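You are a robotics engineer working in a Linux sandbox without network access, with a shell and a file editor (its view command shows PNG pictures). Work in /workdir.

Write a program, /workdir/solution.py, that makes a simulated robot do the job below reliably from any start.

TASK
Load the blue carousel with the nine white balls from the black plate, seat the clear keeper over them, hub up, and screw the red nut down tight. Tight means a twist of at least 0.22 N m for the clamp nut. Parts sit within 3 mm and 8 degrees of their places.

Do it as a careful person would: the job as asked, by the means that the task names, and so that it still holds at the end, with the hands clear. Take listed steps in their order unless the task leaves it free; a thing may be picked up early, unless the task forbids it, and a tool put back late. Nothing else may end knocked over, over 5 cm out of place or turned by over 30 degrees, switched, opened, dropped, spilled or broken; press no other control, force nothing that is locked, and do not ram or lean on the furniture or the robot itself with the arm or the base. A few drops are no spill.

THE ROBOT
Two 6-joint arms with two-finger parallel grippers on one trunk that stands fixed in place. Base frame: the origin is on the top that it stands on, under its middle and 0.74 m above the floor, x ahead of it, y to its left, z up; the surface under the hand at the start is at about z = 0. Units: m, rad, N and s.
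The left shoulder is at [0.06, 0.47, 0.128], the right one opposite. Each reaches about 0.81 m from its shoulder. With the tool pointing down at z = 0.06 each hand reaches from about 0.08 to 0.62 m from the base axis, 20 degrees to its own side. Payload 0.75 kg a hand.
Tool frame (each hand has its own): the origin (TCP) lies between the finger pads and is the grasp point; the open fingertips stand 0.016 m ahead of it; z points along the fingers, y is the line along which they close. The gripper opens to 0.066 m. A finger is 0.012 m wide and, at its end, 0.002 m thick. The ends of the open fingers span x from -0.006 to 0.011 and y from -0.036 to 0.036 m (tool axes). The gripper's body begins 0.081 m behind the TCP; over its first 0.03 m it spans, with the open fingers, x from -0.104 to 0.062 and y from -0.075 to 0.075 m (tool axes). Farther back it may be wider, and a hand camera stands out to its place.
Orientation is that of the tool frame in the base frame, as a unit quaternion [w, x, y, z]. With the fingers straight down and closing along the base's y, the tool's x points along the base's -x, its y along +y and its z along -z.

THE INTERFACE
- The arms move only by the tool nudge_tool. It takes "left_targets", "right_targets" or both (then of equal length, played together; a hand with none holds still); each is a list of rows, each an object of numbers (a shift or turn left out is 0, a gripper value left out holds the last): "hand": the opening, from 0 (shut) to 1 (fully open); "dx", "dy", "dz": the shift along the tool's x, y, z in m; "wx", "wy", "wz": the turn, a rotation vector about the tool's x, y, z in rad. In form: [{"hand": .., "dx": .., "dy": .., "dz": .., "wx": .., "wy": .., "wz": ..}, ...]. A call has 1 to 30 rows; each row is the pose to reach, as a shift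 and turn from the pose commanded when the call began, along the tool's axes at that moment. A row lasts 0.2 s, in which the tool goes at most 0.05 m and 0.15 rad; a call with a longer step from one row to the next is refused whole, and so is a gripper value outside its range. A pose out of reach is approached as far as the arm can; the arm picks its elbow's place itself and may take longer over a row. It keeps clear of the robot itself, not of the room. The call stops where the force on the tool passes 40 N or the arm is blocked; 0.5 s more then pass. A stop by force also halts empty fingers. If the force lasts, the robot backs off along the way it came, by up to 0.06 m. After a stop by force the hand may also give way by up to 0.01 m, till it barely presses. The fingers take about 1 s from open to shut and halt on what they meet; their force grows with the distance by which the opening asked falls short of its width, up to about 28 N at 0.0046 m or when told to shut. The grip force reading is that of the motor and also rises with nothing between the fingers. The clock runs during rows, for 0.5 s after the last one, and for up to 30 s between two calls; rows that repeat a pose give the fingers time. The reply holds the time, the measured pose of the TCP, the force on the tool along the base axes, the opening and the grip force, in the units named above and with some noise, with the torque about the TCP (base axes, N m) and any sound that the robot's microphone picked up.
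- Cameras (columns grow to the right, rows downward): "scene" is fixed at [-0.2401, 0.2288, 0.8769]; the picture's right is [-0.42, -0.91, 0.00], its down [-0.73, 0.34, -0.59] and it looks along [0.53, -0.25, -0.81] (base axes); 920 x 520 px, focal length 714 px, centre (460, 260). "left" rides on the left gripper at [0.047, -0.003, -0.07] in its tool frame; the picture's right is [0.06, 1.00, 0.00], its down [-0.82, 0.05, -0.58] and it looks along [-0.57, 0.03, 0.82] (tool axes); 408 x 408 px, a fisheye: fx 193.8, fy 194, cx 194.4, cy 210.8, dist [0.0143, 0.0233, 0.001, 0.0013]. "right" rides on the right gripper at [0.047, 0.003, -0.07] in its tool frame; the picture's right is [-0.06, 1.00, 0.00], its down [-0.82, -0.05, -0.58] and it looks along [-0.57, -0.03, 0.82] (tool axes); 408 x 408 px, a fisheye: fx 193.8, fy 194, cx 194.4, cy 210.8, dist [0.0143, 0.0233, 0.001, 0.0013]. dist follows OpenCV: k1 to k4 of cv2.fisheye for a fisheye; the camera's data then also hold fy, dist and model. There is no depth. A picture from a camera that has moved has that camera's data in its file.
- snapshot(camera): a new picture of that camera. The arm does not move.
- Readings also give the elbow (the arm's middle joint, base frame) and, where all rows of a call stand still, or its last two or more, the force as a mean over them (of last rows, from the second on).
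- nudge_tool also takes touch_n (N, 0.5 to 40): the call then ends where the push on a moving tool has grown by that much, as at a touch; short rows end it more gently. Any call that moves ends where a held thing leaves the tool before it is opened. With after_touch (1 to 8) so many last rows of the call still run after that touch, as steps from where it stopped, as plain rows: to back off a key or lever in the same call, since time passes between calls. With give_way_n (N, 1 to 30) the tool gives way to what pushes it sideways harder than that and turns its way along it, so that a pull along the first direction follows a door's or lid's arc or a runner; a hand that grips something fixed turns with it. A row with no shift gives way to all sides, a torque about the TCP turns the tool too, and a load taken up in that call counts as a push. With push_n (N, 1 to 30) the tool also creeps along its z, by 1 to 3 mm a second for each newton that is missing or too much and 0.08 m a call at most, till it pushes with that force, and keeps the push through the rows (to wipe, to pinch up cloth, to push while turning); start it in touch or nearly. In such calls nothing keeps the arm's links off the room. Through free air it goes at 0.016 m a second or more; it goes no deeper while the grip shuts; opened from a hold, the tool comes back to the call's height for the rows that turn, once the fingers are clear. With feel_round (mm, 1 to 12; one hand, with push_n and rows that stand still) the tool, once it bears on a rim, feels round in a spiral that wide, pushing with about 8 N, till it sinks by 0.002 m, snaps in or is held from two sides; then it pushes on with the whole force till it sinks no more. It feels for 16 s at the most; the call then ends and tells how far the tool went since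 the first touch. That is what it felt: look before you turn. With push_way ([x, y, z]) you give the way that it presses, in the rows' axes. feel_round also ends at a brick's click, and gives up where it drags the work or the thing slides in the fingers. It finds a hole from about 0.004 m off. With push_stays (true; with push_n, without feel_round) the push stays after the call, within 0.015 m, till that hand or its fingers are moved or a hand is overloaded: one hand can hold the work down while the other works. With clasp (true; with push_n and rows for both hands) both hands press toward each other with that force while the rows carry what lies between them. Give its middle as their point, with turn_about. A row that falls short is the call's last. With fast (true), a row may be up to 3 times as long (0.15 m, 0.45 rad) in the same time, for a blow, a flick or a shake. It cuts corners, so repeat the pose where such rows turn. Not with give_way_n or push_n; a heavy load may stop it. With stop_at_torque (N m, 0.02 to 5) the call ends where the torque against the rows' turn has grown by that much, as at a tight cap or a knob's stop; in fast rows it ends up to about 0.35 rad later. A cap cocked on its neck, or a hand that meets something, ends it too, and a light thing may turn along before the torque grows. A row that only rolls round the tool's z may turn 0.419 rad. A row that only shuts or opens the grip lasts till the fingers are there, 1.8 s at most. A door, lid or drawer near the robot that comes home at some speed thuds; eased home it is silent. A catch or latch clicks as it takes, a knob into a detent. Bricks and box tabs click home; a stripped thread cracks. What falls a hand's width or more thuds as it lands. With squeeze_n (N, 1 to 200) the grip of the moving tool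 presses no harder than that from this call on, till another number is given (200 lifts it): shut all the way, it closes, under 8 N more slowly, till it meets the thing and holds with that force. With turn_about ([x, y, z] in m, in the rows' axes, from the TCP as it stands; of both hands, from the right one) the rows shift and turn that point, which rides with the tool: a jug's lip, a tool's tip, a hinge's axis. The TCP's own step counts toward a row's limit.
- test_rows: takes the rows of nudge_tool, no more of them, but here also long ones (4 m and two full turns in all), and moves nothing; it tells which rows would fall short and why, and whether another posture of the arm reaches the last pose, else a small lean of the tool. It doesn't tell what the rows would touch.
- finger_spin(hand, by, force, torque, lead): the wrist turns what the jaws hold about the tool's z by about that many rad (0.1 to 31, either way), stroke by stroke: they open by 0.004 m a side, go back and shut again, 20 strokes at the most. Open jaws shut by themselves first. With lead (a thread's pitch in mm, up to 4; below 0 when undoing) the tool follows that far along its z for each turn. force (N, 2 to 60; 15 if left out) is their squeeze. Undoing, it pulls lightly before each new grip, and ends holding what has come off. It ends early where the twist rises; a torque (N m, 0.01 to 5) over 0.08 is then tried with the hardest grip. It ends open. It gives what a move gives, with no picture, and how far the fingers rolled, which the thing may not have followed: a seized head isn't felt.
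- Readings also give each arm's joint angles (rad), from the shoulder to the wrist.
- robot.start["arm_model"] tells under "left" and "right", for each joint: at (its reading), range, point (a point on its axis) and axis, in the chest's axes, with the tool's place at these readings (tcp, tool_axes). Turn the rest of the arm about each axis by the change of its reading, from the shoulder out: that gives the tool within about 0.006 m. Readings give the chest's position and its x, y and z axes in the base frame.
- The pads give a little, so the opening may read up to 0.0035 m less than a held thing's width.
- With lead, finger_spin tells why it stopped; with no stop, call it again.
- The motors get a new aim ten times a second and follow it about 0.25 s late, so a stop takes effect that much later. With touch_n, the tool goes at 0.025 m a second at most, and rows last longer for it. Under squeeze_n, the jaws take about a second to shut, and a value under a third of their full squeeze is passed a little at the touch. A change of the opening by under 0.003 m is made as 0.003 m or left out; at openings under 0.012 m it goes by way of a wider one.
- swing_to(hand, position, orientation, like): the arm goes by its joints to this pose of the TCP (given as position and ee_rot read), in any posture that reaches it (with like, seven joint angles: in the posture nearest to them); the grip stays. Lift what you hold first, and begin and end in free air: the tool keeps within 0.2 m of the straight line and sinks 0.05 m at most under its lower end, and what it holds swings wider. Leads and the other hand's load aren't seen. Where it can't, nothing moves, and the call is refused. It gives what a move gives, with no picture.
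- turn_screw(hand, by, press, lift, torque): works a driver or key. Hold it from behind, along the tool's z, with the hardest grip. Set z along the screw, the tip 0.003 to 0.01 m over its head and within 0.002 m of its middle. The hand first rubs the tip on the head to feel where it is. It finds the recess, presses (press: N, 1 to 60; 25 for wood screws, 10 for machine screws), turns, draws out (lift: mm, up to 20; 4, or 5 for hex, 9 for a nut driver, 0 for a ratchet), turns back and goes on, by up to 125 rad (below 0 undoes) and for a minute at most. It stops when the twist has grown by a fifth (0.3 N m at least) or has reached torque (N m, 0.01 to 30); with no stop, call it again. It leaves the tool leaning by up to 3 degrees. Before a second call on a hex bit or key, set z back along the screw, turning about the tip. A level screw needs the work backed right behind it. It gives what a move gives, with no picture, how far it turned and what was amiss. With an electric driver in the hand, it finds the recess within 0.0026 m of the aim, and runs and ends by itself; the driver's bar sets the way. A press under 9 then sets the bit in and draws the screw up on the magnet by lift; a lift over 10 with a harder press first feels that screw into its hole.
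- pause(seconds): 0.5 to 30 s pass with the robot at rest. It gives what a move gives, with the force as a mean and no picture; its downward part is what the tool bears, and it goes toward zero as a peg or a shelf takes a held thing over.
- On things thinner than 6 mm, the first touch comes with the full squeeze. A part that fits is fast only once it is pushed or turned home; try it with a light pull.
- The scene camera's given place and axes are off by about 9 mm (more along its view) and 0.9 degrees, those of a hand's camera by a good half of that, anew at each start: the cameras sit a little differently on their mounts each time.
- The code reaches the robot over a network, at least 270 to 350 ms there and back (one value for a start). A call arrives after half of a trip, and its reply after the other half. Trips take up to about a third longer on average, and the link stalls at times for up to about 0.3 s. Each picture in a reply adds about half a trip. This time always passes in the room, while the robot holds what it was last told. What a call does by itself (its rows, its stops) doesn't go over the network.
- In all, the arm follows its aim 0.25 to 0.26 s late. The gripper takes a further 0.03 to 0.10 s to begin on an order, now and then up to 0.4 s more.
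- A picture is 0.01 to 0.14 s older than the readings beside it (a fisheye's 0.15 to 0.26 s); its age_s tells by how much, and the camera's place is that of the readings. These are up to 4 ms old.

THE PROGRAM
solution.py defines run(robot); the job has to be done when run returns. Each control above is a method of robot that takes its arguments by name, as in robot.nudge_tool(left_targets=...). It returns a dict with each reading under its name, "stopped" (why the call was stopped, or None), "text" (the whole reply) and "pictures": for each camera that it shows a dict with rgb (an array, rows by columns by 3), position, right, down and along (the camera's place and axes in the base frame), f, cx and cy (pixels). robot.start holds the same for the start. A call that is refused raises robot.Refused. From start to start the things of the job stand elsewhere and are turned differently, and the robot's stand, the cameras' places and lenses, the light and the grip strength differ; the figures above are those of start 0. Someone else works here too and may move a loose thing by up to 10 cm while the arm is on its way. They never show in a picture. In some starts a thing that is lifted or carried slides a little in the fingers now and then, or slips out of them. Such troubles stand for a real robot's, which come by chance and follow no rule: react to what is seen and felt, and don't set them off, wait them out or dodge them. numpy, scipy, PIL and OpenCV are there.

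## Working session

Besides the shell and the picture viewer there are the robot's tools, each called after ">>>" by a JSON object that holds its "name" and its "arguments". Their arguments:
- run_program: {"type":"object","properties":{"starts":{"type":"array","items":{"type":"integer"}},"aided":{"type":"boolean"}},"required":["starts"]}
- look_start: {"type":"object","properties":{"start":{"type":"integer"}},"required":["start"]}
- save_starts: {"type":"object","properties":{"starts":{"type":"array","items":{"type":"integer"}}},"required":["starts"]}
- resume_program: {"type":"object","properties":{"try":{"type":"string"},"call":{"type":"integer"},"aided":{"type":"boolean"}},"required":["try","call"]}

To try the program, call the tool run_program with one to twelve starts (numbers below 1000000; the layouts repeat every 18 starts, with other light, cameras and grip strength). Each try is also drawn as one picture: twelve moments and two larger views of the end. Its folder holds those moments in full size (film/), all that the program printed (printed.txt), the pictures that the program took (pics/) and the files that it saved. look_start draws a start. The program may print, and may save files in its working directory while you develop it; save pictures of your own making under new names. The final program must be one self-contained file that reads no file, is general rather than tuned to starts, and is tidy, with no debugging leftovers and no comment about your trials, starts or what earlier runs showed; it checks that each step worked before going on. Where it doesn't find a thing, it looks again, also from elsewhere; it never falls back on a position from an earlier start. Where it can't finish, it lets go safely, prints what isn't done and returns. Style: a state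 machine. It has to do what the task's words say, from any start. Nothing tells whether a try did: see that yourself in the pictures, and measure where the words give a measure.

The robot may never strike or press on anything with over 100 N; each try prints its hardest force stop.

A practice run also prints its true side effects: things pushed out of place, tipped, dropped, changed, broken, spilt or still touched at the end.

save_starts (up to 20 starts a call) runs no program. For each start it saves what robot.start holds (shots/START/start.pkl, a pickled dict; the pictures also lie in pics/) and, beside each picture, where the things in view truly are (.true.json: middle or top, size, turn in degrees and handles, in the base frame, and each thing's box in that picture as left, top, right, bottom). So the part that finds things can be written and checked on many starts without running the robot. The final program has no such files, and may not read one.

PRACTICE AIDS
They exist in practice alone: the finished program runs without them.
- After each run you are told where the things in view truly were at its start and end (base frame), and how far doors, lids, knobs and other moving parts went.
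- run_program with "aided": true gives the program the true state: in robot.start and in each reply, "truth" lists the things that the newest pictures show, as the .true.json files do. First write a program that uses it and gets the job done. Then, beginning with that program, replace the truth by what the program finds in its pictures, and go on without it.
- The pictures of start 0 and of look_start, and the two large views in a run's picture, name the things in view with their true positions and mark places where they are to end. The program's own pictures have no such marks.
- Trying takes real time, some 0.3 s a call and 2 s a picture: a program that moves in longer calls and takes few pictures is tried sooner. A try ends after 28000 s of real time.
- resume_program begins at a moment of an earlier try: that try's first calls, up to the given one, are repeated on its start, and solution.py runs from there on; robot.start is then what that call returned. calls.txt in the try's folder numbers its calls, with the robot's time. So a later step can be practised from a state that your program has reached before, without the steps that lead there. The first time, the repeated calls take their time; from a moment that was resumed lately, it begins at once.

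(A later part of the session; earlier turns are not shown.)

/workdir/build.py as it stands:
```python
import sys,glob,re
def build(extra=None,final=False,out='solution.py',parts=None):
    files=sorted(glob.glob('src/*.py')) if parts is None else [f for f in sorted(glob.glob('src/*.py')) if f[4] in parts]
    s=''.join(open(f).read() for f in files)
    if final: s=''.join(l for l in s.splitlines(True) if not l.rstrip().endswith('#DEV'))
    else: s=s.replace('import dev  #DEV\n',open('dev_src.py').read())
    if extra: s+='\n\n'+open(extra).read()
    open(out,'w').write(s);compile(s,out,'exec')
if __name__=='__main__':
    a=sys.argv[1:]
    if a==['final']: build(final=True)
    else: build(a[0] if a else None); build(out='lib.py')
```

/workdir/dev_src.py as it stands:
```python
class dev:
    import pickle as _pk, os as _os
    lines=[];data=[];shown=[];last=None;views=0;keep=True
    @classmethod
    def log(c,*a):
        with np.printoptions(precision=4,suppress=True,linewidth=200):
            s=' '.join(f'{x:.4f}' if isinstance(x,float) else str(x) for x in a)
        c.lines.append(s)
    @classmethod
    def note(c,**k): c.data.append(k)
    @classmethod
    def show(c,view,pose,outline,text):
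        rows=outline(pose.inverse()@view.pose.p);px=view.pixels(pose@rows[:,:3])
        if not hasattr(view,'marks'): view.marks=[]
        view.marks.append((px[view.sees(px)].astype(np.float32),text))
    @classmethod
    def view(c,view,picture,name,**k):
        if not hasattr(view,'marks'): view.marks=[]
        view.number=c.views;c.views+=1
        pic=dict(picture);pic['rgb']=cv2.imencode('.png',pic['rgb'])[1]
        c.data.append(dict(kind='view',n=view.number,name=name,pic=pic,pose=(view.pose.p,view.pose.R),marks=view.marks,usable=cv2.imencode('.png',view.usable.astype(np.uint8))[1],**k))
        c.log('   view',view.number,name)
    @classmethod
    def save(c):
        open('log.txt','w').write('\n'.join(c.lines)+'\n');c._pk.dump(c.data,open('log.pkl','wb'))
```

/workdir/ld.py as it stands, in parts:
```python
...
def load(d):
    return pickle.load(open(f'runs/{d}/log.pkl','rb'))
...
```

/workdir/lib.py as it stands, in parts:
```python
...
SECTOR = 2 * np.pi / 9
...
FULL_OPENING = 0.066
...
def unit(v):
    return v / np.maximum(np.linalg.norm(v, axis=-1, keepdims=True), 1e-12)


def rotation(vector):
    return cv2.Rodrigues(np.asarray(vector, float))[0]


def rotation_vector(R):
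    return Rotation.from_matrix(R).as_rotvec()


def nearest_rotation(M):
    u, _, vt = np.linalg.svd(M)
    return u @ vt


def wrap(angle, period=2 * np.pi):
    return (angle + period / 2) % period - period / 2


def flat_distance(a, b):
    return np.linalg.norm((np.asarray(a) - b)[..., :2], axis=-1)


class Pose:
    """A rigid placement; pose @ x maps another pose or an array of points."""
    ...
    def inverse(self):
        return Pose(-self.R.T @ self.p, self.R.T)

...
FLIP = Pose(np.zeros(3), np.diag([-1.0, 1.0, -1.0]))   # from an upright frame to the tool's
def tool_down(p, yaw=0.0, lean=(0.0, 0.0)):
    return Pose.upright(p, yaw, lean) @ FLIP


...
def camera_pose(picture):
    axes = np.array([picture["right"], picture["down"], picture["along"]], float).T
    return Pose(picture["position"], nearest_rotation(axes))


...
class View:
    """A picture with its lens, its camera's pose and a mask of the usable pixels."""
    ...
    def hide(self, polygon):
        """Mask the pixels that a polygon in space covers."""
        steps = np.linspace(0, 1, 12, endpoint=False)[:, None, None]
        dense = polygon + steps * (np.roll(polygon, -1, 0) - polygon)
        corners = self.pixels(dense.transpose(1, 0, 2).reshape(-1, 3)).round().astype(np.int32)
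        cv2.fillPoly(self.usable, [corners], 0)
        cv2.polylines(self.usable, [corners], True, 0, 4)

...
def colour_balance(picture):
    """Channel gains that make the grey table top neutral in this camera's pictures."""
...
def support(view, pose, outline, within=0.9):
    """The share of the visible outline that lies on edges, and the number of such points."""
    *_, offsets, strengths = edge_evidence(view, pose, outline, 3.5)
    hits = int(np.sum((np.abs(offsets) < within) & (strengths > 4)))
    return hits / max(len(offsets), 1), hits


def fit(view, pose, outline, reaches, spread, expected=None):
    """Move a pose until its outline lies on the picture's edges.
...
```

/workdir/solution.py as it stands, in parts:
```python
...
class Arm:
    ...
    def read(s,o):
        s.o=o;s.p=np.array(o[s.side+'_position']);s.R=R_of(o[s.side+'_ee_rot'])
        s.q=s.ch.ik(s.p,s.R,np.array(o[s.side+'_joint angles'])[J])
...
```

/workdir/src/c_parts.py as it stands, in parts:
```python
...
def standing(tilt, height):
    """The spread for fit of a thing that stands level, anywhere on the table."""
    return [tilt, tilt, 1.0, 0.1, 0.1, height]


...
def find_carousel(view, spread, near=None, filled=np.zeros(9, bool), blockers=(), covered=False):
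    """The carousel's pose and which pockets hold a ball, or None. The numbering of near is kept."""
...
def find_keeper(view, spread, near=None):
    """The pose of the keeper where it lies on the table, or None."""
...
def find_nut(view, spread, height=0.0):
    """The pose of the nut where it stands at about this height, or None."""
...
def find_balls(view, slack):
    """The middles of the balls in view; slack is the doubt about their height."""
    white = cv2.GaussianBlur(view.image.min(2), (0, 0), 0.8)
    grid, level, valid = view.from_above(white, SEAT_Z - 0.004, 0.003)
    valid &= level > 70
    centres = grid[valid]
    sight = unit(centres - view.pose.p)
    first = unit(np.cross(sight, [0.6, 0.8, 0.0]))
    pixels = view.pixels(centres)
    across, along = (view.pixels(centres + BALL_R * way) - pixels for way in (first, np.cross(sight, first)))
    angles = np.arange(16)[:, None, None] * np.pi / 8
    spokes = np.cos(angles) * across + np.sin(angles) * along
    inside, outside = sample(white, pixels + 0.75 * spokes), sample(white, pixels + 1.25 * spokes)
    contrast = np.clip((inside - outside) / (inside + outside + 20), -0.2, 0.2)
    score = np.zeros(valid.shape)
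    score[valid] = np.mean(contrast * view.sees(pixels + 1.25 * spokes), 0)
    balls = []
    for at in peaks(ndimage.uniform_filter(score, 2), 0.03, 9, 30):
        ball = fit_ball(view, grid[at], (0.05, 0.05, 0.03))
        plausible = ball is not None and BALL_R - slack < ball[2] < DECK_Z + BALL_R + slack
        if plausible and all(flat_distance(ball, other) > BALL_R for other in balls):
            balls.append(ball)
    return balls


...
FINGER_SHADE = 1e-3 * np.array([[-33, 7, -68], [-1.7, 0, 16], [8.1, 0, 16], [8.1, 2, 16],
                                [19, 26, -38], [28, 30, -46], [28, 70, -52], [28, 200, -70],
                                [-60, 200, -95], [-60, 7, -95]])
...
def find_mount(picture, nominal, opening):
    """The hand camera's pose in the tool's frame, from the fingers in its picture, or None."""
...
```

View /workdir/start0/pics/000_scene.png

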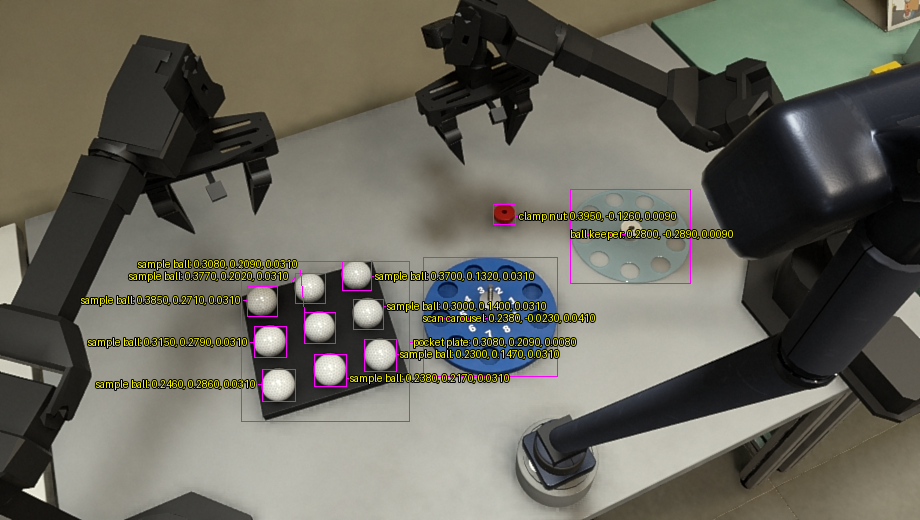

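```bash
cd /workdir && python3 -c "
import pickle,json,numpy as np
np.set_printoptions(precision=4,suppress=True,linewidth=200)
s=pickle.load(open('shots/0/start.pkl','rb'))
print([k for k in s])
for side in ('left','right'):
    m=s['arm_model'][side]
    for k,v in m.items(): print(side,k,np.array(v) if not isinstance(v,str) else v)
for i in range(18):
    T=json.load(open(f'shots/{i}/pics/000_scene.true.json'))['things']
    s=pickle.load(open(f'shots/{i}/start.pkl','rb'))
    d={t['name']:t for t in T}
    print(i,[ (n[:6],np.round(d[n]['centre'][:2],3).tolist()) for n in ('pocket plate','scan carousel','ball keeper','clamp nut') if n in d], np.round(s['left_position'],2),np.round(s['right_position'],2))
print(T[0])
"; cat geo5.py; ls runs runs/003_start0; cat runs/003_start0/calls.txt | head -20
```

```text
['stopped', 'text', 'time_s', 'left_position', 'left_ee_rot', 'left_contact_force', 'left_wrist_torque', 'left_gripper_width', 'left_grasp_force', 'left_joint angles', 'left_elbow', 'right_position', 'right_ee_rot', 'right_contact_force', 'right_wrist_torque', 'right_gripper_width', 'right_grasp_force', 'right_joint angles', 'right_elbow', 'chest position', 'chest axes', 'pictures', 'arm_model']
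left at [ 0.6587 -0.0597  0.      1.4006 -0.001   1.815   0.655 ]
left range [[-3.0543  3.0543]
 [-1.8151  1.2217]
 [ 0.      0.    ]
 [ 0.0349  3.1067]
 [-3.0543  3.0543]
 [-1.8326  2.1991]
 [-3.0543  3.0543]]
left point [[ 0.06    0.47   -0.048 ]
 [ 0.06    0.47    0.    ]
 [ 0.06    0.47    0.    ]
 [ 0.0928  0.4446  0.3031]
 [ 0.2468  0.3254  0.3486]
 [ 0.3238  0.2658  0.3714]
 [ 0.3227  0.2668  0.2667]]
left axis [[ 0.      0.     -1.    ]
 [ 0.6121  0.7908  0.    ]
 [ 0.      0.      0.    ]
 [ 0.6121  0.7908  0.    ]
 [-0.77    0.596  -0.2279]
 [ 0.6119  0.7909  0.0011]
 [ 0.0107 -0.0096  0.9999]]
left slides [False False False False False False False]
left tcp [0.3218 0.2677 0.1717]
left tool_axes [[-0.9999  0.0026  0.0099]
 [ 0.0027  1.      0.0096]
 [-0.0099  0.0096 -0.9999]]
right at [ 0.9636  0.6365  0.      0.6117 -0.0002  1.912   0.9598]
right range [[-3.0543  3.0543]
 [-1.8151  1.2217]
 [ 0.      0.    ]
 [ 0.0349  3.1067]
 [-3.0543  3.0543]
 [-1.8326  2.1991]
 [-3.0543  3.0543]]
right point [[ 0.06   -0.47   -0.048 ]
 [ 0.06   -0.47    0.    ]
 [ 0.06   -0.47    0.    ]
 [ 0.1891 -0.2842  0.2059]
 [ 0.2973 -0.1284  0.2693]
 [ 0.3514 -0.0505  0.301 ]
 [ 0.3503 -0.0521  0.1962]]
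right axis [[ 0.      0.      1.    ]
 [-0.8213  0.5705  0.    ]
 [ 0.      0.      0.    ]
 [-0.8213  0.5705  0.    ]
 [ 0.5411  0.7789  0.317 ]
 [-0.8212  0.5706 -0.0002]
 [-0.0105 -0.0155 -0.9998]]
right slides [False False False False False False False]
right tcp [ 0.3494 -0.0536  0.1013]
right tool_axes [[-0.9999 -0.0029  0.0097]
 [-0.0031  0.9999 -0.0155]
 [-0.0097 -0.0155 -0.9998]]
0 [('pocket', [0.308, 0.209]), ('scan c', [0.238, -0.023]), ('ball k', [0.28, -0.289]), ('clamp ', [0.395, -0.126])] [0.32 0.27 0.3 ] [ 0.35 -0.05  0.23]
1 [('pocket', [0.195, 0.235]), ('scan c', [0.27, -0.01]), ('ball k', [0.237, -0.272]), ('clamp ', [0.456, -0.114])] [0.29 0.3  0.32] [ 0.4  -0.47  0.2 ]
2 [('pocket', [0.12, 0.169]), ('scan c', [0.283, -0.056]), ('ball k', [0.249, -0.351]), ('clamp ', [0.334, -0.208])] [0.27 0.22 0.32] [ 0.34 -0.09  0.23]
3 [('pocket', [0.261, 0.21]), ('scan c', [0.234, -0.033]), ('ball k', [0.296, -0.34]), ('clamp ', [0.43, -0.123])] [0.36 0.28 0.23] [ 0.29 -0.01  0.23]
4 [('pocket', [0.112, 0.242]), ('scan c', [0.235, -0.013]), ('ball k', [0.206, -0.288]), ('clamp ', [0.433, -0.036])] [0.29 0.3  0.3 ] [ 0.4  -0.47  0.2 ]
5 [('pocket', [0.288, 0.177]), ('scan c', [0.214, -0.047]), ('ball k', [0.283, -0.324]), ('clamp ', [0.357, -0.151])] [0.31 0.17 0.28] [ 0.34 -0.1   0.23]
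6 [('pocket', [0.154, 0.238]), ('scan c', [0.285, -0.013]), ('ball k', [0.182, -0.238]), ('clamp ', [0.443, -0.049])] [0.4  0.42 0.26] [ 0.4  -0.47  0.2 ]
7 [('pocket', [0.198, 0.24]), ('scan c', [0.185, -0.013]), ('ball k', [0.113, -0.266]), ('clamp ', [0.356, -0.074])] [0.3  0.32 0.31] [ 0.4  -0.47  0.2 ]
8 [('pocket', [0.285, 0.215]), ('scan c', [0.212, -0.039]), ('ball k', [0.267, -0.354]), ('clamp ', [0.406, -0.114])] [0.4  0.28 0.23] [ 0.29 -0.04  0.26]
9 [('pocket', [0.182, 0.221]), ('scan c', [0.185, -0.013]), ('ball k', [0.153, -0.276]), ('clamp ', [0.374, -0.022])] [0.31 0.29 0.3 ] [ 0.4  -0.47  0.2 ]
10 [('pocket', [0.167, 0.197]), ('scan c', [0.235, -0.055]), ('ball k', [0.183, -0.291]), ('clamp ', [0.383, -0.141])] [0.42 0.32 0.23] [ 0.29 -0.02  0.23]
11 [('pocket', [0.232, 0.27]), ('scan c', [0.321, 0.006]), ('ball k', [0.288, -0.295]), ('clamp ', [0.47, -0.087])] [0.33 0.36 0.27] [ 0.4  -0.47  0.2 ]
12 [('pocket', [0.332, 0.257]), ('scan c', [0.191, -0.006]), ('ball k', [0.201, -0.296]), ('clamp ', [0.394, -0.106])] [0.33 0.39 0.34] [ 0.4  -0.47  0.2 ]
13 [('pocket', [0.248, 0.196]), ('scan c', [0.219, -0.06]), ('ball k', [0.213, -0.32]), ('clamp ', [0.367, -0.21])] [0.36 0.21 0.23] [ 0.35 -0.06  0.23]
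14 [('pocket', [0.269, 0.23]), ('scan c', [0.176, 0.005]), ('ball k', [0.067, -0.256]), ('clamp ', [0.315, -0.15])] [0.32 0.27 0.28] [ 0.29 -0.01  0.23]
15 [('pocket', [0.246, 0.266]), ('scan c', [0.238, 0.0]), ('ball k', [0.194, -0.255]), ('clamp ', [0.443, -0.058])] [0.26 0.39 0.33] [ 0.4  -0.47  0.2 ]
16 [('pocket', [0.305, 0.314]), ('scan c', [0.245, 0.063]), ('ball k', [0.15, -0.243]), ('clamp ', [0.27, -0.074])] [0.27 0.32 0.36] [ 0.4  -0.47  0.2 ]
17 [('pocket', [0.181, 0.18]), ('scan c', [0.222, -0.05]), ('ball k', [0.209, -0.299]), ('clamp ', [0.366, -0.076])] [0.3  0.19 0.29] [ 0.35 -0.05  0.23]
{'name': 'scan carousel', 'centre': [0.222, -0.05, 0.041], 'size': [0.193, 0.194, 0.082], 'yaw': -88.0, 'tilt': 0, 'foot_top_z': [0.0, 0.082], 'box': [411, 262, 554, 360]}
from geo1 import *; from kin import *
import itertools
np.set_printoptions(linewidth=200,suppress=True,precision=2)
F=pickle.load(open('carfits2.pkl','rb'))
def lg(R): return Rot.from_matrix(R).as_rotvec()
cams=[]
for key,it in itertools.groupby(F,lambda o:o[:2]):
    it=list(it);d,side=key;L=load(d);st=L[0]['o'];ch=Chain(st,side)
    T={t['name']:t for t in st['truth']};c=np.array(T['scan carousel']['centre']);c[2]=0.016;yaw=np.radians(T['scan carousel']['yaw'])
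    v=View(st['pictures'][side]);R=R_of(st[side+'_ee_rot']);mt=R.T@(v.p-st[side+'_position']);mR=R.T@v.R
    data=[]
    for o in it:
        v=o[3];Rt=v.R@mR.T;pt=v.p-Rt@mt
        q=ch.ik(pt,Rt,np.array(o[8]['o'][side+'_joint angles'])[J])
        Rc=rv([0,0,yaw])@o[4].T;pc=c-Rc@(o[5]*1.003)
        if np.linalg.norm(lg(Rc@v.R.T))<0.15: data.append((q,Rc,pc))
    def res(x,w=0.2):
        out=[]
        for q,Rc,pc in data:
            p,R=ch.fk(q+x[:6]);pcam=p+R@(mt+x[6:9]);Rcam=R@rv(x[9:12])@mR
            Z=rv([0,0,x[15]])
            out.append(np.r_[(Z@(pc-c)+c+x[12:15]-pcam)*1000,lg(Z@Rc@Rcam.T)*1000*w])
        return np.r_[np.concatenate(out)/0.3,x[:6]/0.05,x[6:9]/0.01,x[9:12]/0.01,x[12:15]/[0.001,0.001,0.004],x[15]/0.01]
    r=least_squares(res,np.zeros(16),loss='cauchy',f_scale=2)
    print(key,len(data),'off',np.degrees(r.x[:6]),'mount',(mt+r.x[6:9])*1000,np.degrees(r.x[9:12]),'car',r.x[12:15]*1000)
    cams.append((key,mt+r.x[6:9],rv(r.x[9:12])@mR,[(View(e['pic']),e['o'][side+'_gripper_width']) for e in snaps(L,'fing',side)]))
pickle.dump(cams,open('cams.pkl','wb'))
ims=[]
for key,t,R,views in cams:
    v,w=views[0];im=cv2.resize(v.img[:,:,::-1].astype(np.uint8),None,fx=3,fy=3,interpolation=cv2.INTER_CUBIC)
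    for s in (-1,1):
        for x in (-0.006,0.006):
            for z in np.arange(0.016,-0.06,-0.008):
                u=v.pix((np.array([x,s*w/2,z])-t)@R);cv2.circle(im,tuple(((u+.5)*3).astype(int).tolist()),3,(0,255,255) if x<0 else (0,0,255),-1)
    ims.append(im[440:1100,100:1100])
mont(ims,'pics/a.png',2,0.9)
runs:
002_start0
003_start0
003_start3
003_start9
004_start0

runs/003_start0:
calls.txt
film
film.png
log.pkl
pics
printed.txt
solution.py
1 1.9 s nudge_tool
2 3.6 s nudge_tool
3 5.1 s nudge_tool
4 5.4 s snapshot
5 7.7 s nudge_tool
6 8.0 s snapshot
7 10.2 s nudge_tool
8 10.6 s snapshot
9 12.9 s nudge_tool
10 13.3 s snapshot
11 15.5 s nudge_tool
12 15.9 s snapshot
13 18.1 s nudge_tool
14 18.5 s snapshot
15 20.9 s nudge_tool
16 21.2 s snapshot
17 24.5 s nudge_tool
18 24.9 s snapshot
19 27.3 s nudge_tool
20 27.7 s snapshot
```

```bash
cd /workdir && cat > src/d_arm.py <<'EOF'


# ---------------------------------------------------------------- the arms

JOINTS = [0, 1, 3, 4, 5, 6]          # the entries of the readings that are real joints


class Trouble(Exception):
    """A step did not work out; the job recovers and tries again."""


class Chain:
    """The kinematics of one arm."""

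    def __init__(self, start, side):
        model, chest = start["arm_model"][side], np.array(start["chest position"])
        self.zero, self.limits = np.array(model["at"])[JOINTS], np.array(model["range"])[JOINTS]
        self.axes, self.points = unit(np.array(model["axis"])[JOINTS]), np.array(model["point"])[JOINTS] + chest
        self.tool = Pose(model["tcp"] + chest, nearest_rotation(np.array(model["tool_axes"]).T))
        self.shoulder, self.sense = self.points[1], np.sign(self.axes[0, 2])

    def unfold(self, q):
        """The tool's pose, and each joint's axis and a point on it."""
        R, shift, axes, points = np.eye(3), np.zeros(3), [], []
        for axis, point, angle in zip(self.axes, self.points, q - self.zero):
            axes.append(R @ axis)
            points.append(R @ point + shift)
            R = R @ rotation(axis * angle)
            shift = points[-1] - R @ point
        return Pose(shift, R) @ self.tool, np.array(axes), np.array(points)

    def forward(self, q):
        return self.unfold(q)[0]

    def bearing(self, point):
        return np.arctan2(point[1] - self.shoulder[1], point[0] - self.shoulder[0])

    def solve(self, pose, q):
        """The joint angles near q that put the tool at a pose, or None."""
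        for _ in range(25):
            at, axes, points = self.unfold(q)
            error = np.r_[pose.p - at.p, rotation_vector(pose.R @ at.R.T)]
            if np.abs(error).max() < 2e-6:
                return q
            slope = np.hstack([np.cross(axes, at.p - points), axes])
            step = np.linalg.solve(slope @ slope.T + 1e-7 * np.eye(6), slope @ error)
            q = q + step * min(1.0, 0.3 / np.abs(step).max())
        return None

    def posture(self, stance):
        """The elbow-up joint angles for a stance, or None."""
        swing = self.sense * self.bearing(stance)
        return self.solve(tool_at(stance), np.array([swing, 0.3, 1.2, 0, 1.7, swing - self.sense * stance[3]]))


def stance(place, yaw, lean=(0.0, 0.0)):
    """A downward tool pose as six numbers, along which moves are interpolated."""
    return np.r_[place, yaw, lean]


def tool_at(stance):
    return tool_down(stance[:3], stance[3], stance[4:])


def raised(stance, height):
    return np.r_[stance[:2], height, stance[3:]]


class Arm:
    """One arm with its gripper and camera. Its poses are true ones, as calibrated."""

    def __init__(self, robot, side):
        self.robot, self.side, self.reply = robot, side, robot.start
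        self.chain = Chain(robot.start, side)
        self.offsets = np.zeros(6)
        self.aim = None                  # the commanded joint angles, while they are known
        self.lags = 1e-3 * np.array([[2.5, 29, 22, 6, -1, 4], [-2.5, 1, 8, -2, -7, -4]])
        self.take(robot.start)
        picture = robot.start["pictures"][side]
        self.nominal_mount = self.chain.forward(self.q).inverse() @ camera_pose(picture)
        self.mount, self.balance = self.nominal_mount, colour_balance(picture)
        self.calibrated = False

    # -- readings

    def reading(self, name):
        return np.array(self.reply[f"{self.side}_{name}"])

    def take(self, reply):
        self.reply = reply
        R = Rotation.from_quat(np.roll(self.reading("ee_rot"), -1)).as_matrix()
        self.q = self.reading("joint angles")[JOINTS]
        self.refine(Pose(self.reading("position"), R))
        self.opening = float(self.reading("gripper_width"))

    def refine(self, read_pose):
        q = self.chain.solve(read_pose, self.q)
        if q is not None:
            self.q = q

    @property
    def pose(self):
        return self.chain.forward(self.q + self.offsets)

    @property
    def stance(self):
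        upright = self.pose @ FLIP
        wound = self.chain.sense * (self.q[0] - self.q[5])
        return stance(upright.p, wound + wrap(upright.yaw - wound), upright.lean)

    def look(self):
        """A new view from the hand's camera, with the fingers masked."""
        self.picture = self.robot.snapshot(camera=self.side)["pictures"][self.side]
        self.refine(camera_pose(self.picture) @ self.nominal_mount.inverse())
        view = View(self.picture, self.pose @ self.mount, self.balance)
        for side in (1, -1):
            view.hide(self.pose @ ((FINGER_SHADE + [0, self.opening / 2, 0]) * [1, side, 1]))
        dev.view(view, self.picture, self.side, balance=self.balance, tool=(self.pose.p, self.pose.R), opening=self.opening, q=self.q, offsets=self.offsets)  #DEV
        return view

    # -- moves

    def call(self, control, **arguments):
        """Use one of the robot's controls; the commanded pose is unknown afterwards."""
        self.aim = None
        try:
            self.take(getattr(self.robot, control)(**arguments))
        except self.robot.Refused as refusal:
            raise Trouble(f"the {self.side} arm refused {control}: {refusal}") from refusal
        dev.call(self, control, arguments)  #DEV
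        return self.reply["stopped"]

    def nudge(self, rows, **options):
        return self.call("nudge_tool", **{f"{self.side}_targets": rows}, **options)

    def load(self, q):
        """How the lag of each joint grows with the weight that it bears in this posture."""
        points = self.chain.unfold(q)[2]
        return np.array([1, (0.1 + flat_distance(points[4], points[1])) / 0.58,
                         (0.1 + flat_distance(points[4], points[2])) / 0.39, 1, 1, 1])

    def lag(self, q, drive):
        """Reading less command for joints that are driven down (-1), up (1) or at ease (0)."""
        return self.load(q) * (self.lags.mean(0) + drive * (self.lags[1] - self.lags[0]) / 2)

    def anchor(self):
        """Command the pose that the arm rests in, so that the commanded pose is known again."""
        aim = self.q - self.lag(self.q, 0.0)
        pose = self.chain.forward(aim)
        self.call("swing_to", hand=self.side, position=pose.p.tolist(),
                  orientation=np.roll(Rotation.from_matrix(pose.R).as_quat(), 1).tolist(),
                  like=self.reading("joint angles").tolist())
        self.aim = aim

    def rows(self, aims):
        origin = self.chain.forward(self.aim).inverse()
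        steps = [origin @ self.chain.forward(aim) for aim in aims]
        return [dict(zip(("dx", "dy", "dz", "wx", "wy", "wz"), np.r_[step.p, rotation_vector(step.R)].tolist()))
                for step in steps]

    def play(self, aims, **options):
        """Command these joint angles in turn, in rows and calls of lawful length."""
        spaced = [self.aim]
        for aim in aims:
            step = self.chain.forward(spaced[-1]).inverse() @ self.chain.forward(aim)
            count = 1 + int(max(np.linalg.norm(step.p) / 0.046, np.linalg.norm(rotation_vector(step.R)) / 0.14))
            spaced += list(np.linspace(spaced[-1], aim, count + 1)[1:])
        while len(spaced) > 1:
            count = next((k for k in range(1, len(spaced)) if k > 30 or abs(spaced[k][5] - self.aim[5]) > 2.0),
                         len(spaced))
            stopped = self.nudge(self.rows(spaced[1:count]), **options)
            if stopped or any("out of reach" in key for key in self.reply):
                raise Trouble(f"the {self.side} arm was stopped: {stopped or 'out of reach'}")
            spaced = spaced[count - 1:]
            self.aim = spaced[0]

    def trace(self, stances, step):
        """Joint angles along straight lines through the stances, easing in and out of each."""
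        here, path = self.stance, [self.q + self.offsets]
        for there in stances:
            length = max(np.linalg.norm((there - here)[:3]) / step, np.linalg.norm((there - here)[3:]) / 0.085)
            for share in np.sin(np.linspace(0, np.pi / 2, int(np.ceil(length)) + 2)[1:]) ** 2:
                path.append(self.chain.solve(tool_at(here + share * (there - here)), path[-1]))
                if path[-1] is None:
                    raise Trouble(f"a move is beyond the {self.side} arm's reach")
            here = there
        return np.array(path) - self.offsets

    def go(self, *stances, step=0.022, **options):
        """Move through the stances, leading each joint by the lag that its friction causes."""
        if self.aim is None:
            self.anchor()
        path = self.trace(stances, step)
        slack = 1e-3 * np.array([0.3, 0.3, 0.4, 1.2, 1.2, 3.0])
        drive, aims = np.zeros(6), []
        for before, q in zip(path, path[1:]):
            drive = np.clip(drive + (q - before) / slack, -1, 1)
            aims.append(q - self.lag(q, drive))
        self.play(aims + [aims[-1]] * 2 + [path[-1] - self.lag(path[-1], 0.0)], **options)
        seen = (self.q - aims[-1]) / self.load(self.q)
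        dev.note(kind="lag", side=self.side, path=path, drive=drive, aim=aims[-1], q=self.q, lags=self.lags.copy(), load=self.load(self.q))  #DEV
        for lags, way in zip(self.lags, (-1, 1)):
            lags += 0.5 * (drive == way) * np.clip(seen - lags, -0.008, 0.008)
        dev.log("   off", 1000 * (self.stance - stances[-1]))  #DEV

    def reach(self, goal, across, along, tries=3, **options):
        """Go to a stance and correct until it is met within these level and upright distances."""
        for _ in range(tries):
            self.go(goal, **options)
            miss = self.pose.p - goal[:3]
            if np.hypot(*miss[:2]) < across and abs(miss[2]) < along:
                return True
        return False

    def set_fingers(self, opening, **options):
        """Open or shut the fingers where the arm stands; returns the opening that they reach."""
        aim = self.aim
        if not self.nudge([{"hand": float(np.clip(opening / FULL_OPENING, 0, 1))}] * 4, **options):
            self.aim = aim
        return self.opening

    # -- calibration

    def calibrate(self, sightings, mount, rough):
        """Fit the joints' offsets and the camera's mount to sightings of the standing carousel.

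        A sighting is a pair of joint readings and the carousel's pose in the camera's frame.
        Returns the carousel's pose and the largest distance by which a sighting disagrees.
        """
        def unpack(x):
            return (mount @ Pose(x[6:9], rotation(x[9:12])),
                    Pose.upright(rough.p + np.r_[x[12:14], 0.0], rough.yaw + x[14]))

        def disagreement(x):
            camera, carousel = unpack(x)
            poses = [self.chain.forward(q + x[:6]) @ camera @ seen for q, seen in sightings]
            return np.array([np.r_[pose.p - carousel.p, 0.12 * rotation_vector(pose.R @ carousel.R.T)]
                             for pose in poses])

        spread = np.r_[[0.04] * 6, [0.0004] * 3, [0.006] * 3, 0.015, 0.015, 0.2]
        x = spread * least_squares(lambda y: np.r_[disagreement(y * spread).ravel() / 0.0004, y], np.zeros(15)).x
        self.offsets = x[:6]
        self.mount, carousel = unpack(x)
        dev.log("calibration", np.degrees(x[:6]), 1000 * x[6:9], np.degrees(x[9:12]), carousel.p, "\n", 1000 * disagreement(x))  #DEV
        return carousel, np.linalg.norm(disagreement(x), axis=1).max()
EOF
python3 - <<'EOF'
s=open('/workdir/dev_src.py').read()
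s=s.replace("""    @classmethod
    def save(c):""","""    ncall=0
    @classmethod
    def call(c,arm,control,arguments):
        r=arm.reply;c.ncall+=1
        a={k:(len(v) if k.endswith('targets') else v) for k,v in arguments.items() if k not in ('position','orientation','like','hand')}
        c.log(f"  #{c.ncall} t={r['time_s']} {arm.side[0]} {control}",a,'at',arm.stance,'w',arm.opening,'F',arm.reading('contact_force'),'Tz',arm.reading('wrist_torque')[2],'STOP '+str(r['stopped']) if r['stopped'] else '',{k:v for k,v in r.items() if not k.startswith(('left_','right_','chest','time_s','text','stopped','pictures','truth'))} or '')
        if control!='swing_to' and (control!='nudge_tool' or len(a)>1 or r['stopped']): c.log('     text:',' | '.join(l for l in r['text'].splitlines() if not l.startswith(('left_','right_','chest','time_s'))))
        if 'truth' in r: c.truth=r['truth']
    @classmethod
    def save(c):""").replace("view.number=c.views;c.views+=1","view.number=c.views;c.views+=1;c.ncall+=1")
open('/workdir/dev_src.py','w').write(s)
s=open('/workdir/src/c_parts.py').read()
s=s.replace("contrast = np.clip((inside - outside) / (inside + outside + 20), -0.2, 0.2)","contrast = 0.2 * np.tanh(4 * (inside - outside) / (inside + outside + 20))")
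open('/workdir/src/c_parts.py','w').write(s)
EOF
cat > p1.py <<'EOF'
def calibrate(arm, rough):
    arm.set_fingers(FULL_OPENING)
    sightings=[];mount=None
    bearing=arm.chain.bearing(rough.p);out=np.array([np.cos(bearing),np.sin(bearing)]);side=np.array([out[1],-out[0]])
    for turn,back,height,pitch,roll in ((0.4,0.09,0.19,0,0),(0.95,0.05,0.14,0,0.2),(-0.9,0.06,0.14,0.1,-0.2),(0,0.17,0.13,0.3,0),(0,0.03,0.125,0.0,0)):
        yaw=arm.chain.sense*(0.75+turn)
        st=stance(np.r_[rough.p[:2]-back*np.array([np.cos(yaw),np.sin(yaw)]),height],yaw,pitch*side+roll*out)
        dev.log('posture',arm.chain.posture(st))
        arm.go(st);view=arm.look()
        if mount is None:
            mount=find_mount(arm.picture,arm.nominal_mount,arm.opening);arm.mount=mount;view=arm.look()
        f=find_carousel(view,standing(0.1,0.04),rough)
        if f is None: dev.log('no carousel');continue
        sightings.append((arm.q,view.pose.inverse()@f[0]))
        if len(sightings)==1: first=Pose.upright(rough.p,f[0].yaw)
        rough,worst=arm.calibrate(sightings,mount,first)
    return rough
def pk(pose): return np.r_[pose.p,pose.yaw,pose.lean]
def run(robot):
    try: probe(robot)
    except Exception:
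        import traceback;dev.log(traceback.format_exc());print(traceback.format_exc()[-600:])
    finally: dev.save()
def probe(robot):
    p=robot.start['pictures']['scene'];scene=View(p,None,colour_balance(p));sp=standing(0.03,0.015)
    car=find_carousel(scene,sp)[0];car=Pose.upright(car.p*[1,1,0],car.yaw);keeper=find_keeper(scene,sp);nut=find_nut(scene,sp)
    a=Arm(robot,'right');car=calibrate(a,car)
    # keeper
    a.go(stance(np.r_[keeper.p[:2]-[0.05,0],0.13],0.3));v=a.look();keeper=find_keeper(v,standing(0.02,0.005),keeper);dev.log('keeper',pk(keeper))
    a.set_fingers(0.05)
    a.go(stance(np.r_[keeper.p[:2],0.07],0.3));v=a.look();keeper=find_keeper(v,standing(0.02,0.005),keeper);dev.log('keeper',pk(keeper))
    g=stance(keeper.p+[0,0,0.023],0.3);g[:3]-=tool_at(g).R@[0.002,0,0]
    a.reach(g,0.001,0.001,step=0.012);v=a.look();dev.log('keeper',pk(find_keeper(v,standing(0.02,0.005),keeper)))
    a.set_fingers(0);held=a.pose.inverse()@keeper;a.look()
    a.go(raised(a.stance,0.135),step=0.015)
    def inhand(v,held,outline):
        k=fit(v,a.pose@held,outline,(8,6,4,3,2,1.5),[0.1,0.1,0.1,0.005,0.005,0.005]);dev.show(v,k,outline,f'held {support(v,k,outline)}');h=a.pose.inverse()@k;dev.log('held',pk(FLIP@h),support(v,k,outline));return h
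    held=inhand(a.look(),held,keeper_outline)
    def over(held,z,yaw):
        t=Pose.upright(car.p+[0,0,z],yaw)@held.inverse()@FLIP;return stance(t.p,t.yaw,t.lean)
    ky=(a.pose@held).yaw+0.5;ky+=wrap(car.yaw-ky,SECTOR)
    a.go(over(held,0.11,ky));v=a.look();held=inhand(v,held,keeper_outline)
    f=find_carousel(v,standing(0.01,0.003),car,covered=True);dev.log('carousel',pk(car),f and pk(f[0]))
    a.reach(over(held,0.09,ky),0.0005,0.002,tries=4);v=a.look();held=inhand(v,held,keeper_outline)
    f=find_carousel(v,standing(0.01,0.003),car,covered=True);dev.log('carousel',pk(car),f and pk(f[0]))
    a.go(over(held,0.074,ky),step=0.005);dev.log('keeper at',pk(car.inverse()@a.pose@held));inhand(a.look(),held,keeper_outline)
    if (a.pose@held).p[2]>0.079:
        a.nudge([{}]*5,push_n=6,feel_round=3);dev.log('keeper at',pk(car.inverse()@a.pose@held));inhand(a.look(),held,keeper_outline)
    a.go(over(held,0.046,ky),step=0.005);dev.log('keeper at',pk(car.inverse()@a.pose@held));inhand(a.look(),held,keeper_outline)
    a.set_fingers(0.05);a.go(raised(a.stance,0.13));v=a.look()
    f=find_carousel(v,standing(0.01,0.003),car,covered=True);dev.log('carousel',pk(car),f and pk(f[0]))
    # nut
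    a.go(stance(np.r_[nut.p[:2]-[0.02,0],0.12],0.5));v=a.look();nut=find_nut(v,standing(0.02,0.005));dev.log('nut',pk(nut))
    a.go(stance(np.r_[nut.p[:2],0.06],0.5));v=a.look();nut=find_nut(v,standing(0.02,0.005));dev.log('nut',pk(nut))
    g=stance(nut.p+[0,0,0.020],0.5)
    a.reach(g,0.0007,0.001,step=0.012);v=a.look()
    a.set_fingers(0);held=a.pose.inverse()@Pose.upright(nut.p,0.5);a.look()
    a.go(raised(a.stance,0.135),step=0.015);held=inhand(a.look(),held,nut_outline)
    ny=(a.pose@held).yaw+0.5
    a.go(over(held,0.11,ny));v=a.look();held=inhand(v,held,nut_outline)
    f=find_carousel(v,standing(0.01,0.003),car,covered=True);dev.log('carousel',pk(car),f and pk(f[0]))
    a.reach(over(held,0.088,ny),0.0005,0.002,tries=4);v=a.look();held=inhand(v,held,nut_outline)
    a.go(over(held,0.074,ny),step=0.005);dev.log('nut at',pk(car.inverse()@a.pose@held));inhand(a.look(),held,nut_outline)
    for i in range(3):
        a.call('finger_spin',hand='right',by=12.0,lead=1.25,torque=0.3);dev.log('nut at',pk(car.inverse()@a.pose@held));a.look()
    a.go(raised(a.stance,0.15));a.look()
EOF
python3 build.py p1.py && python3 -c "
from lib import *;import pickle,time
class R: start=pickle.load(open('shots/0/start.pkl','rb'))
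a=Arm(R,'right');print(a.stance,a.q);t=time.time()
print(a.chain.posture(stance([0.2,0,0.1],0.5)),time.time()-t);t=time.time()
print(len(a.trace([stance([0.2,0,0.1],0.5)],0.022)),time.time()-t)
a=Arm(R,'left');print(a.stance,a.q,a.chain.posture(stance([0.2,0,0.1],0.5)))
"
```

```text
[ 0.3495     -0.05380002  0.2292      0.00200003 -0.01600952  0.00998368] [ 9.62906265e-01  6.37201090e-01  6.10876250e-01 -2.16342885e-04
  1.91277195e+00  9.60051273e-01]
[1.28073510e+00 5.03930566e-01 1.27597483e+00 7.04745588e-04
 1.36221556e+00 7.79829579e-01] 0.0018546581268310547
12 0.011690378189086914
[ 0.32189948  0.26739994  0.29949999 -0.00400013  0.01001973  0.00998024] [ 6.59010016e-01 -5.81971314e-02  1.39961197e+00 -1.31901285e-03
  1.81481809e+00  6.53927278e-01] [1.28080363e+00 5.03850768e-01 1.27614698e+00 8.16509035e-04
 1.36139041e+00 1.77988876e+00]
```

>>> {"name": "run_program", "arguments": {"starts": [0], "aided": true}}

```text
start 0: the program ran to its end; ended at 270 s after 67 calls; force stops 0; side effects: carousel nut is still touched; picture: runs/005_start0/film.png
truly, at the start (base frame, m): scan carousel middle [0.238, -0.023, 0.041], turned -86.0 degrees; sample ball middle [0.246, 0.286, 0.031], turned -96.0 degrees; sample ball middle [0.238, 0.217, 0.031], turned -96.0 degrees; sample ball middle [0.23, 0.147, 0.031], turned -96.0 degrees; sample ball middle [0.315, 0.279, 0.031], turned -96.0 degrees; sample ball middle [0.308, 0.209, 0.031], turned -96.0 degrees; sample ball middle [0.3, 0.14, 0.031], turned -96.0 degrees; sample ball middle [0.385, 0.271, 0.031], turned -96.0 degrees; sample ball middle [0.377, 0.202, 0.031], turned -96.0 degrees; sample ball middle [0.37, 0.132, 0.031], turned -96.0 degrees; ball keeper middle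 [0.28, -0.289, 0.009], turned -52.0 degrees; clamp nut middle [0.395, -0.126, 0.009], turned -157.0 degrees; pocket plate middle [0.308, 0.209, 0.008], turned -96.0 degrees
truly, at the end (base frame, m): scan carousel middle [0.239, -0.028, 0.075], turned -85.0 degrees; sample ball middle [0.246, 0.286, 0.031], turned -96.0 degrees; sample ball middle [0.238, 0.217, 0.031], turned -96.0 degrees; sample ball middle [0.23, 0.147, 0.031], turned -96.0 degrees; sample ball middle [0.315, 0.279, 0.031], turned -96.0 degrees; sample ball middle [0.308, 0.209, 0.031], turned -96.0 degrees; sample ball middle [0.3, 0.14, 0.031], turned -96.0 degrees; sample ball middle [0.385, 0.271, 0.031], turned -96.0 degrees; sample ball middle [0.377, 0.202, 0.031], turned -96.0 degrees; sample ball middle [0.37, 0.132, 0.031], turned -96.0 degrees; ball keeper middle [0.239, -0.027, 0.09], turned -5.0 degrees; clamp nut middle [0.239, -0.027, 0.113], turned -180.0 degrees; pocket plate middle [0.308, 0.209, 0.008], turned -96.0 degrees
```

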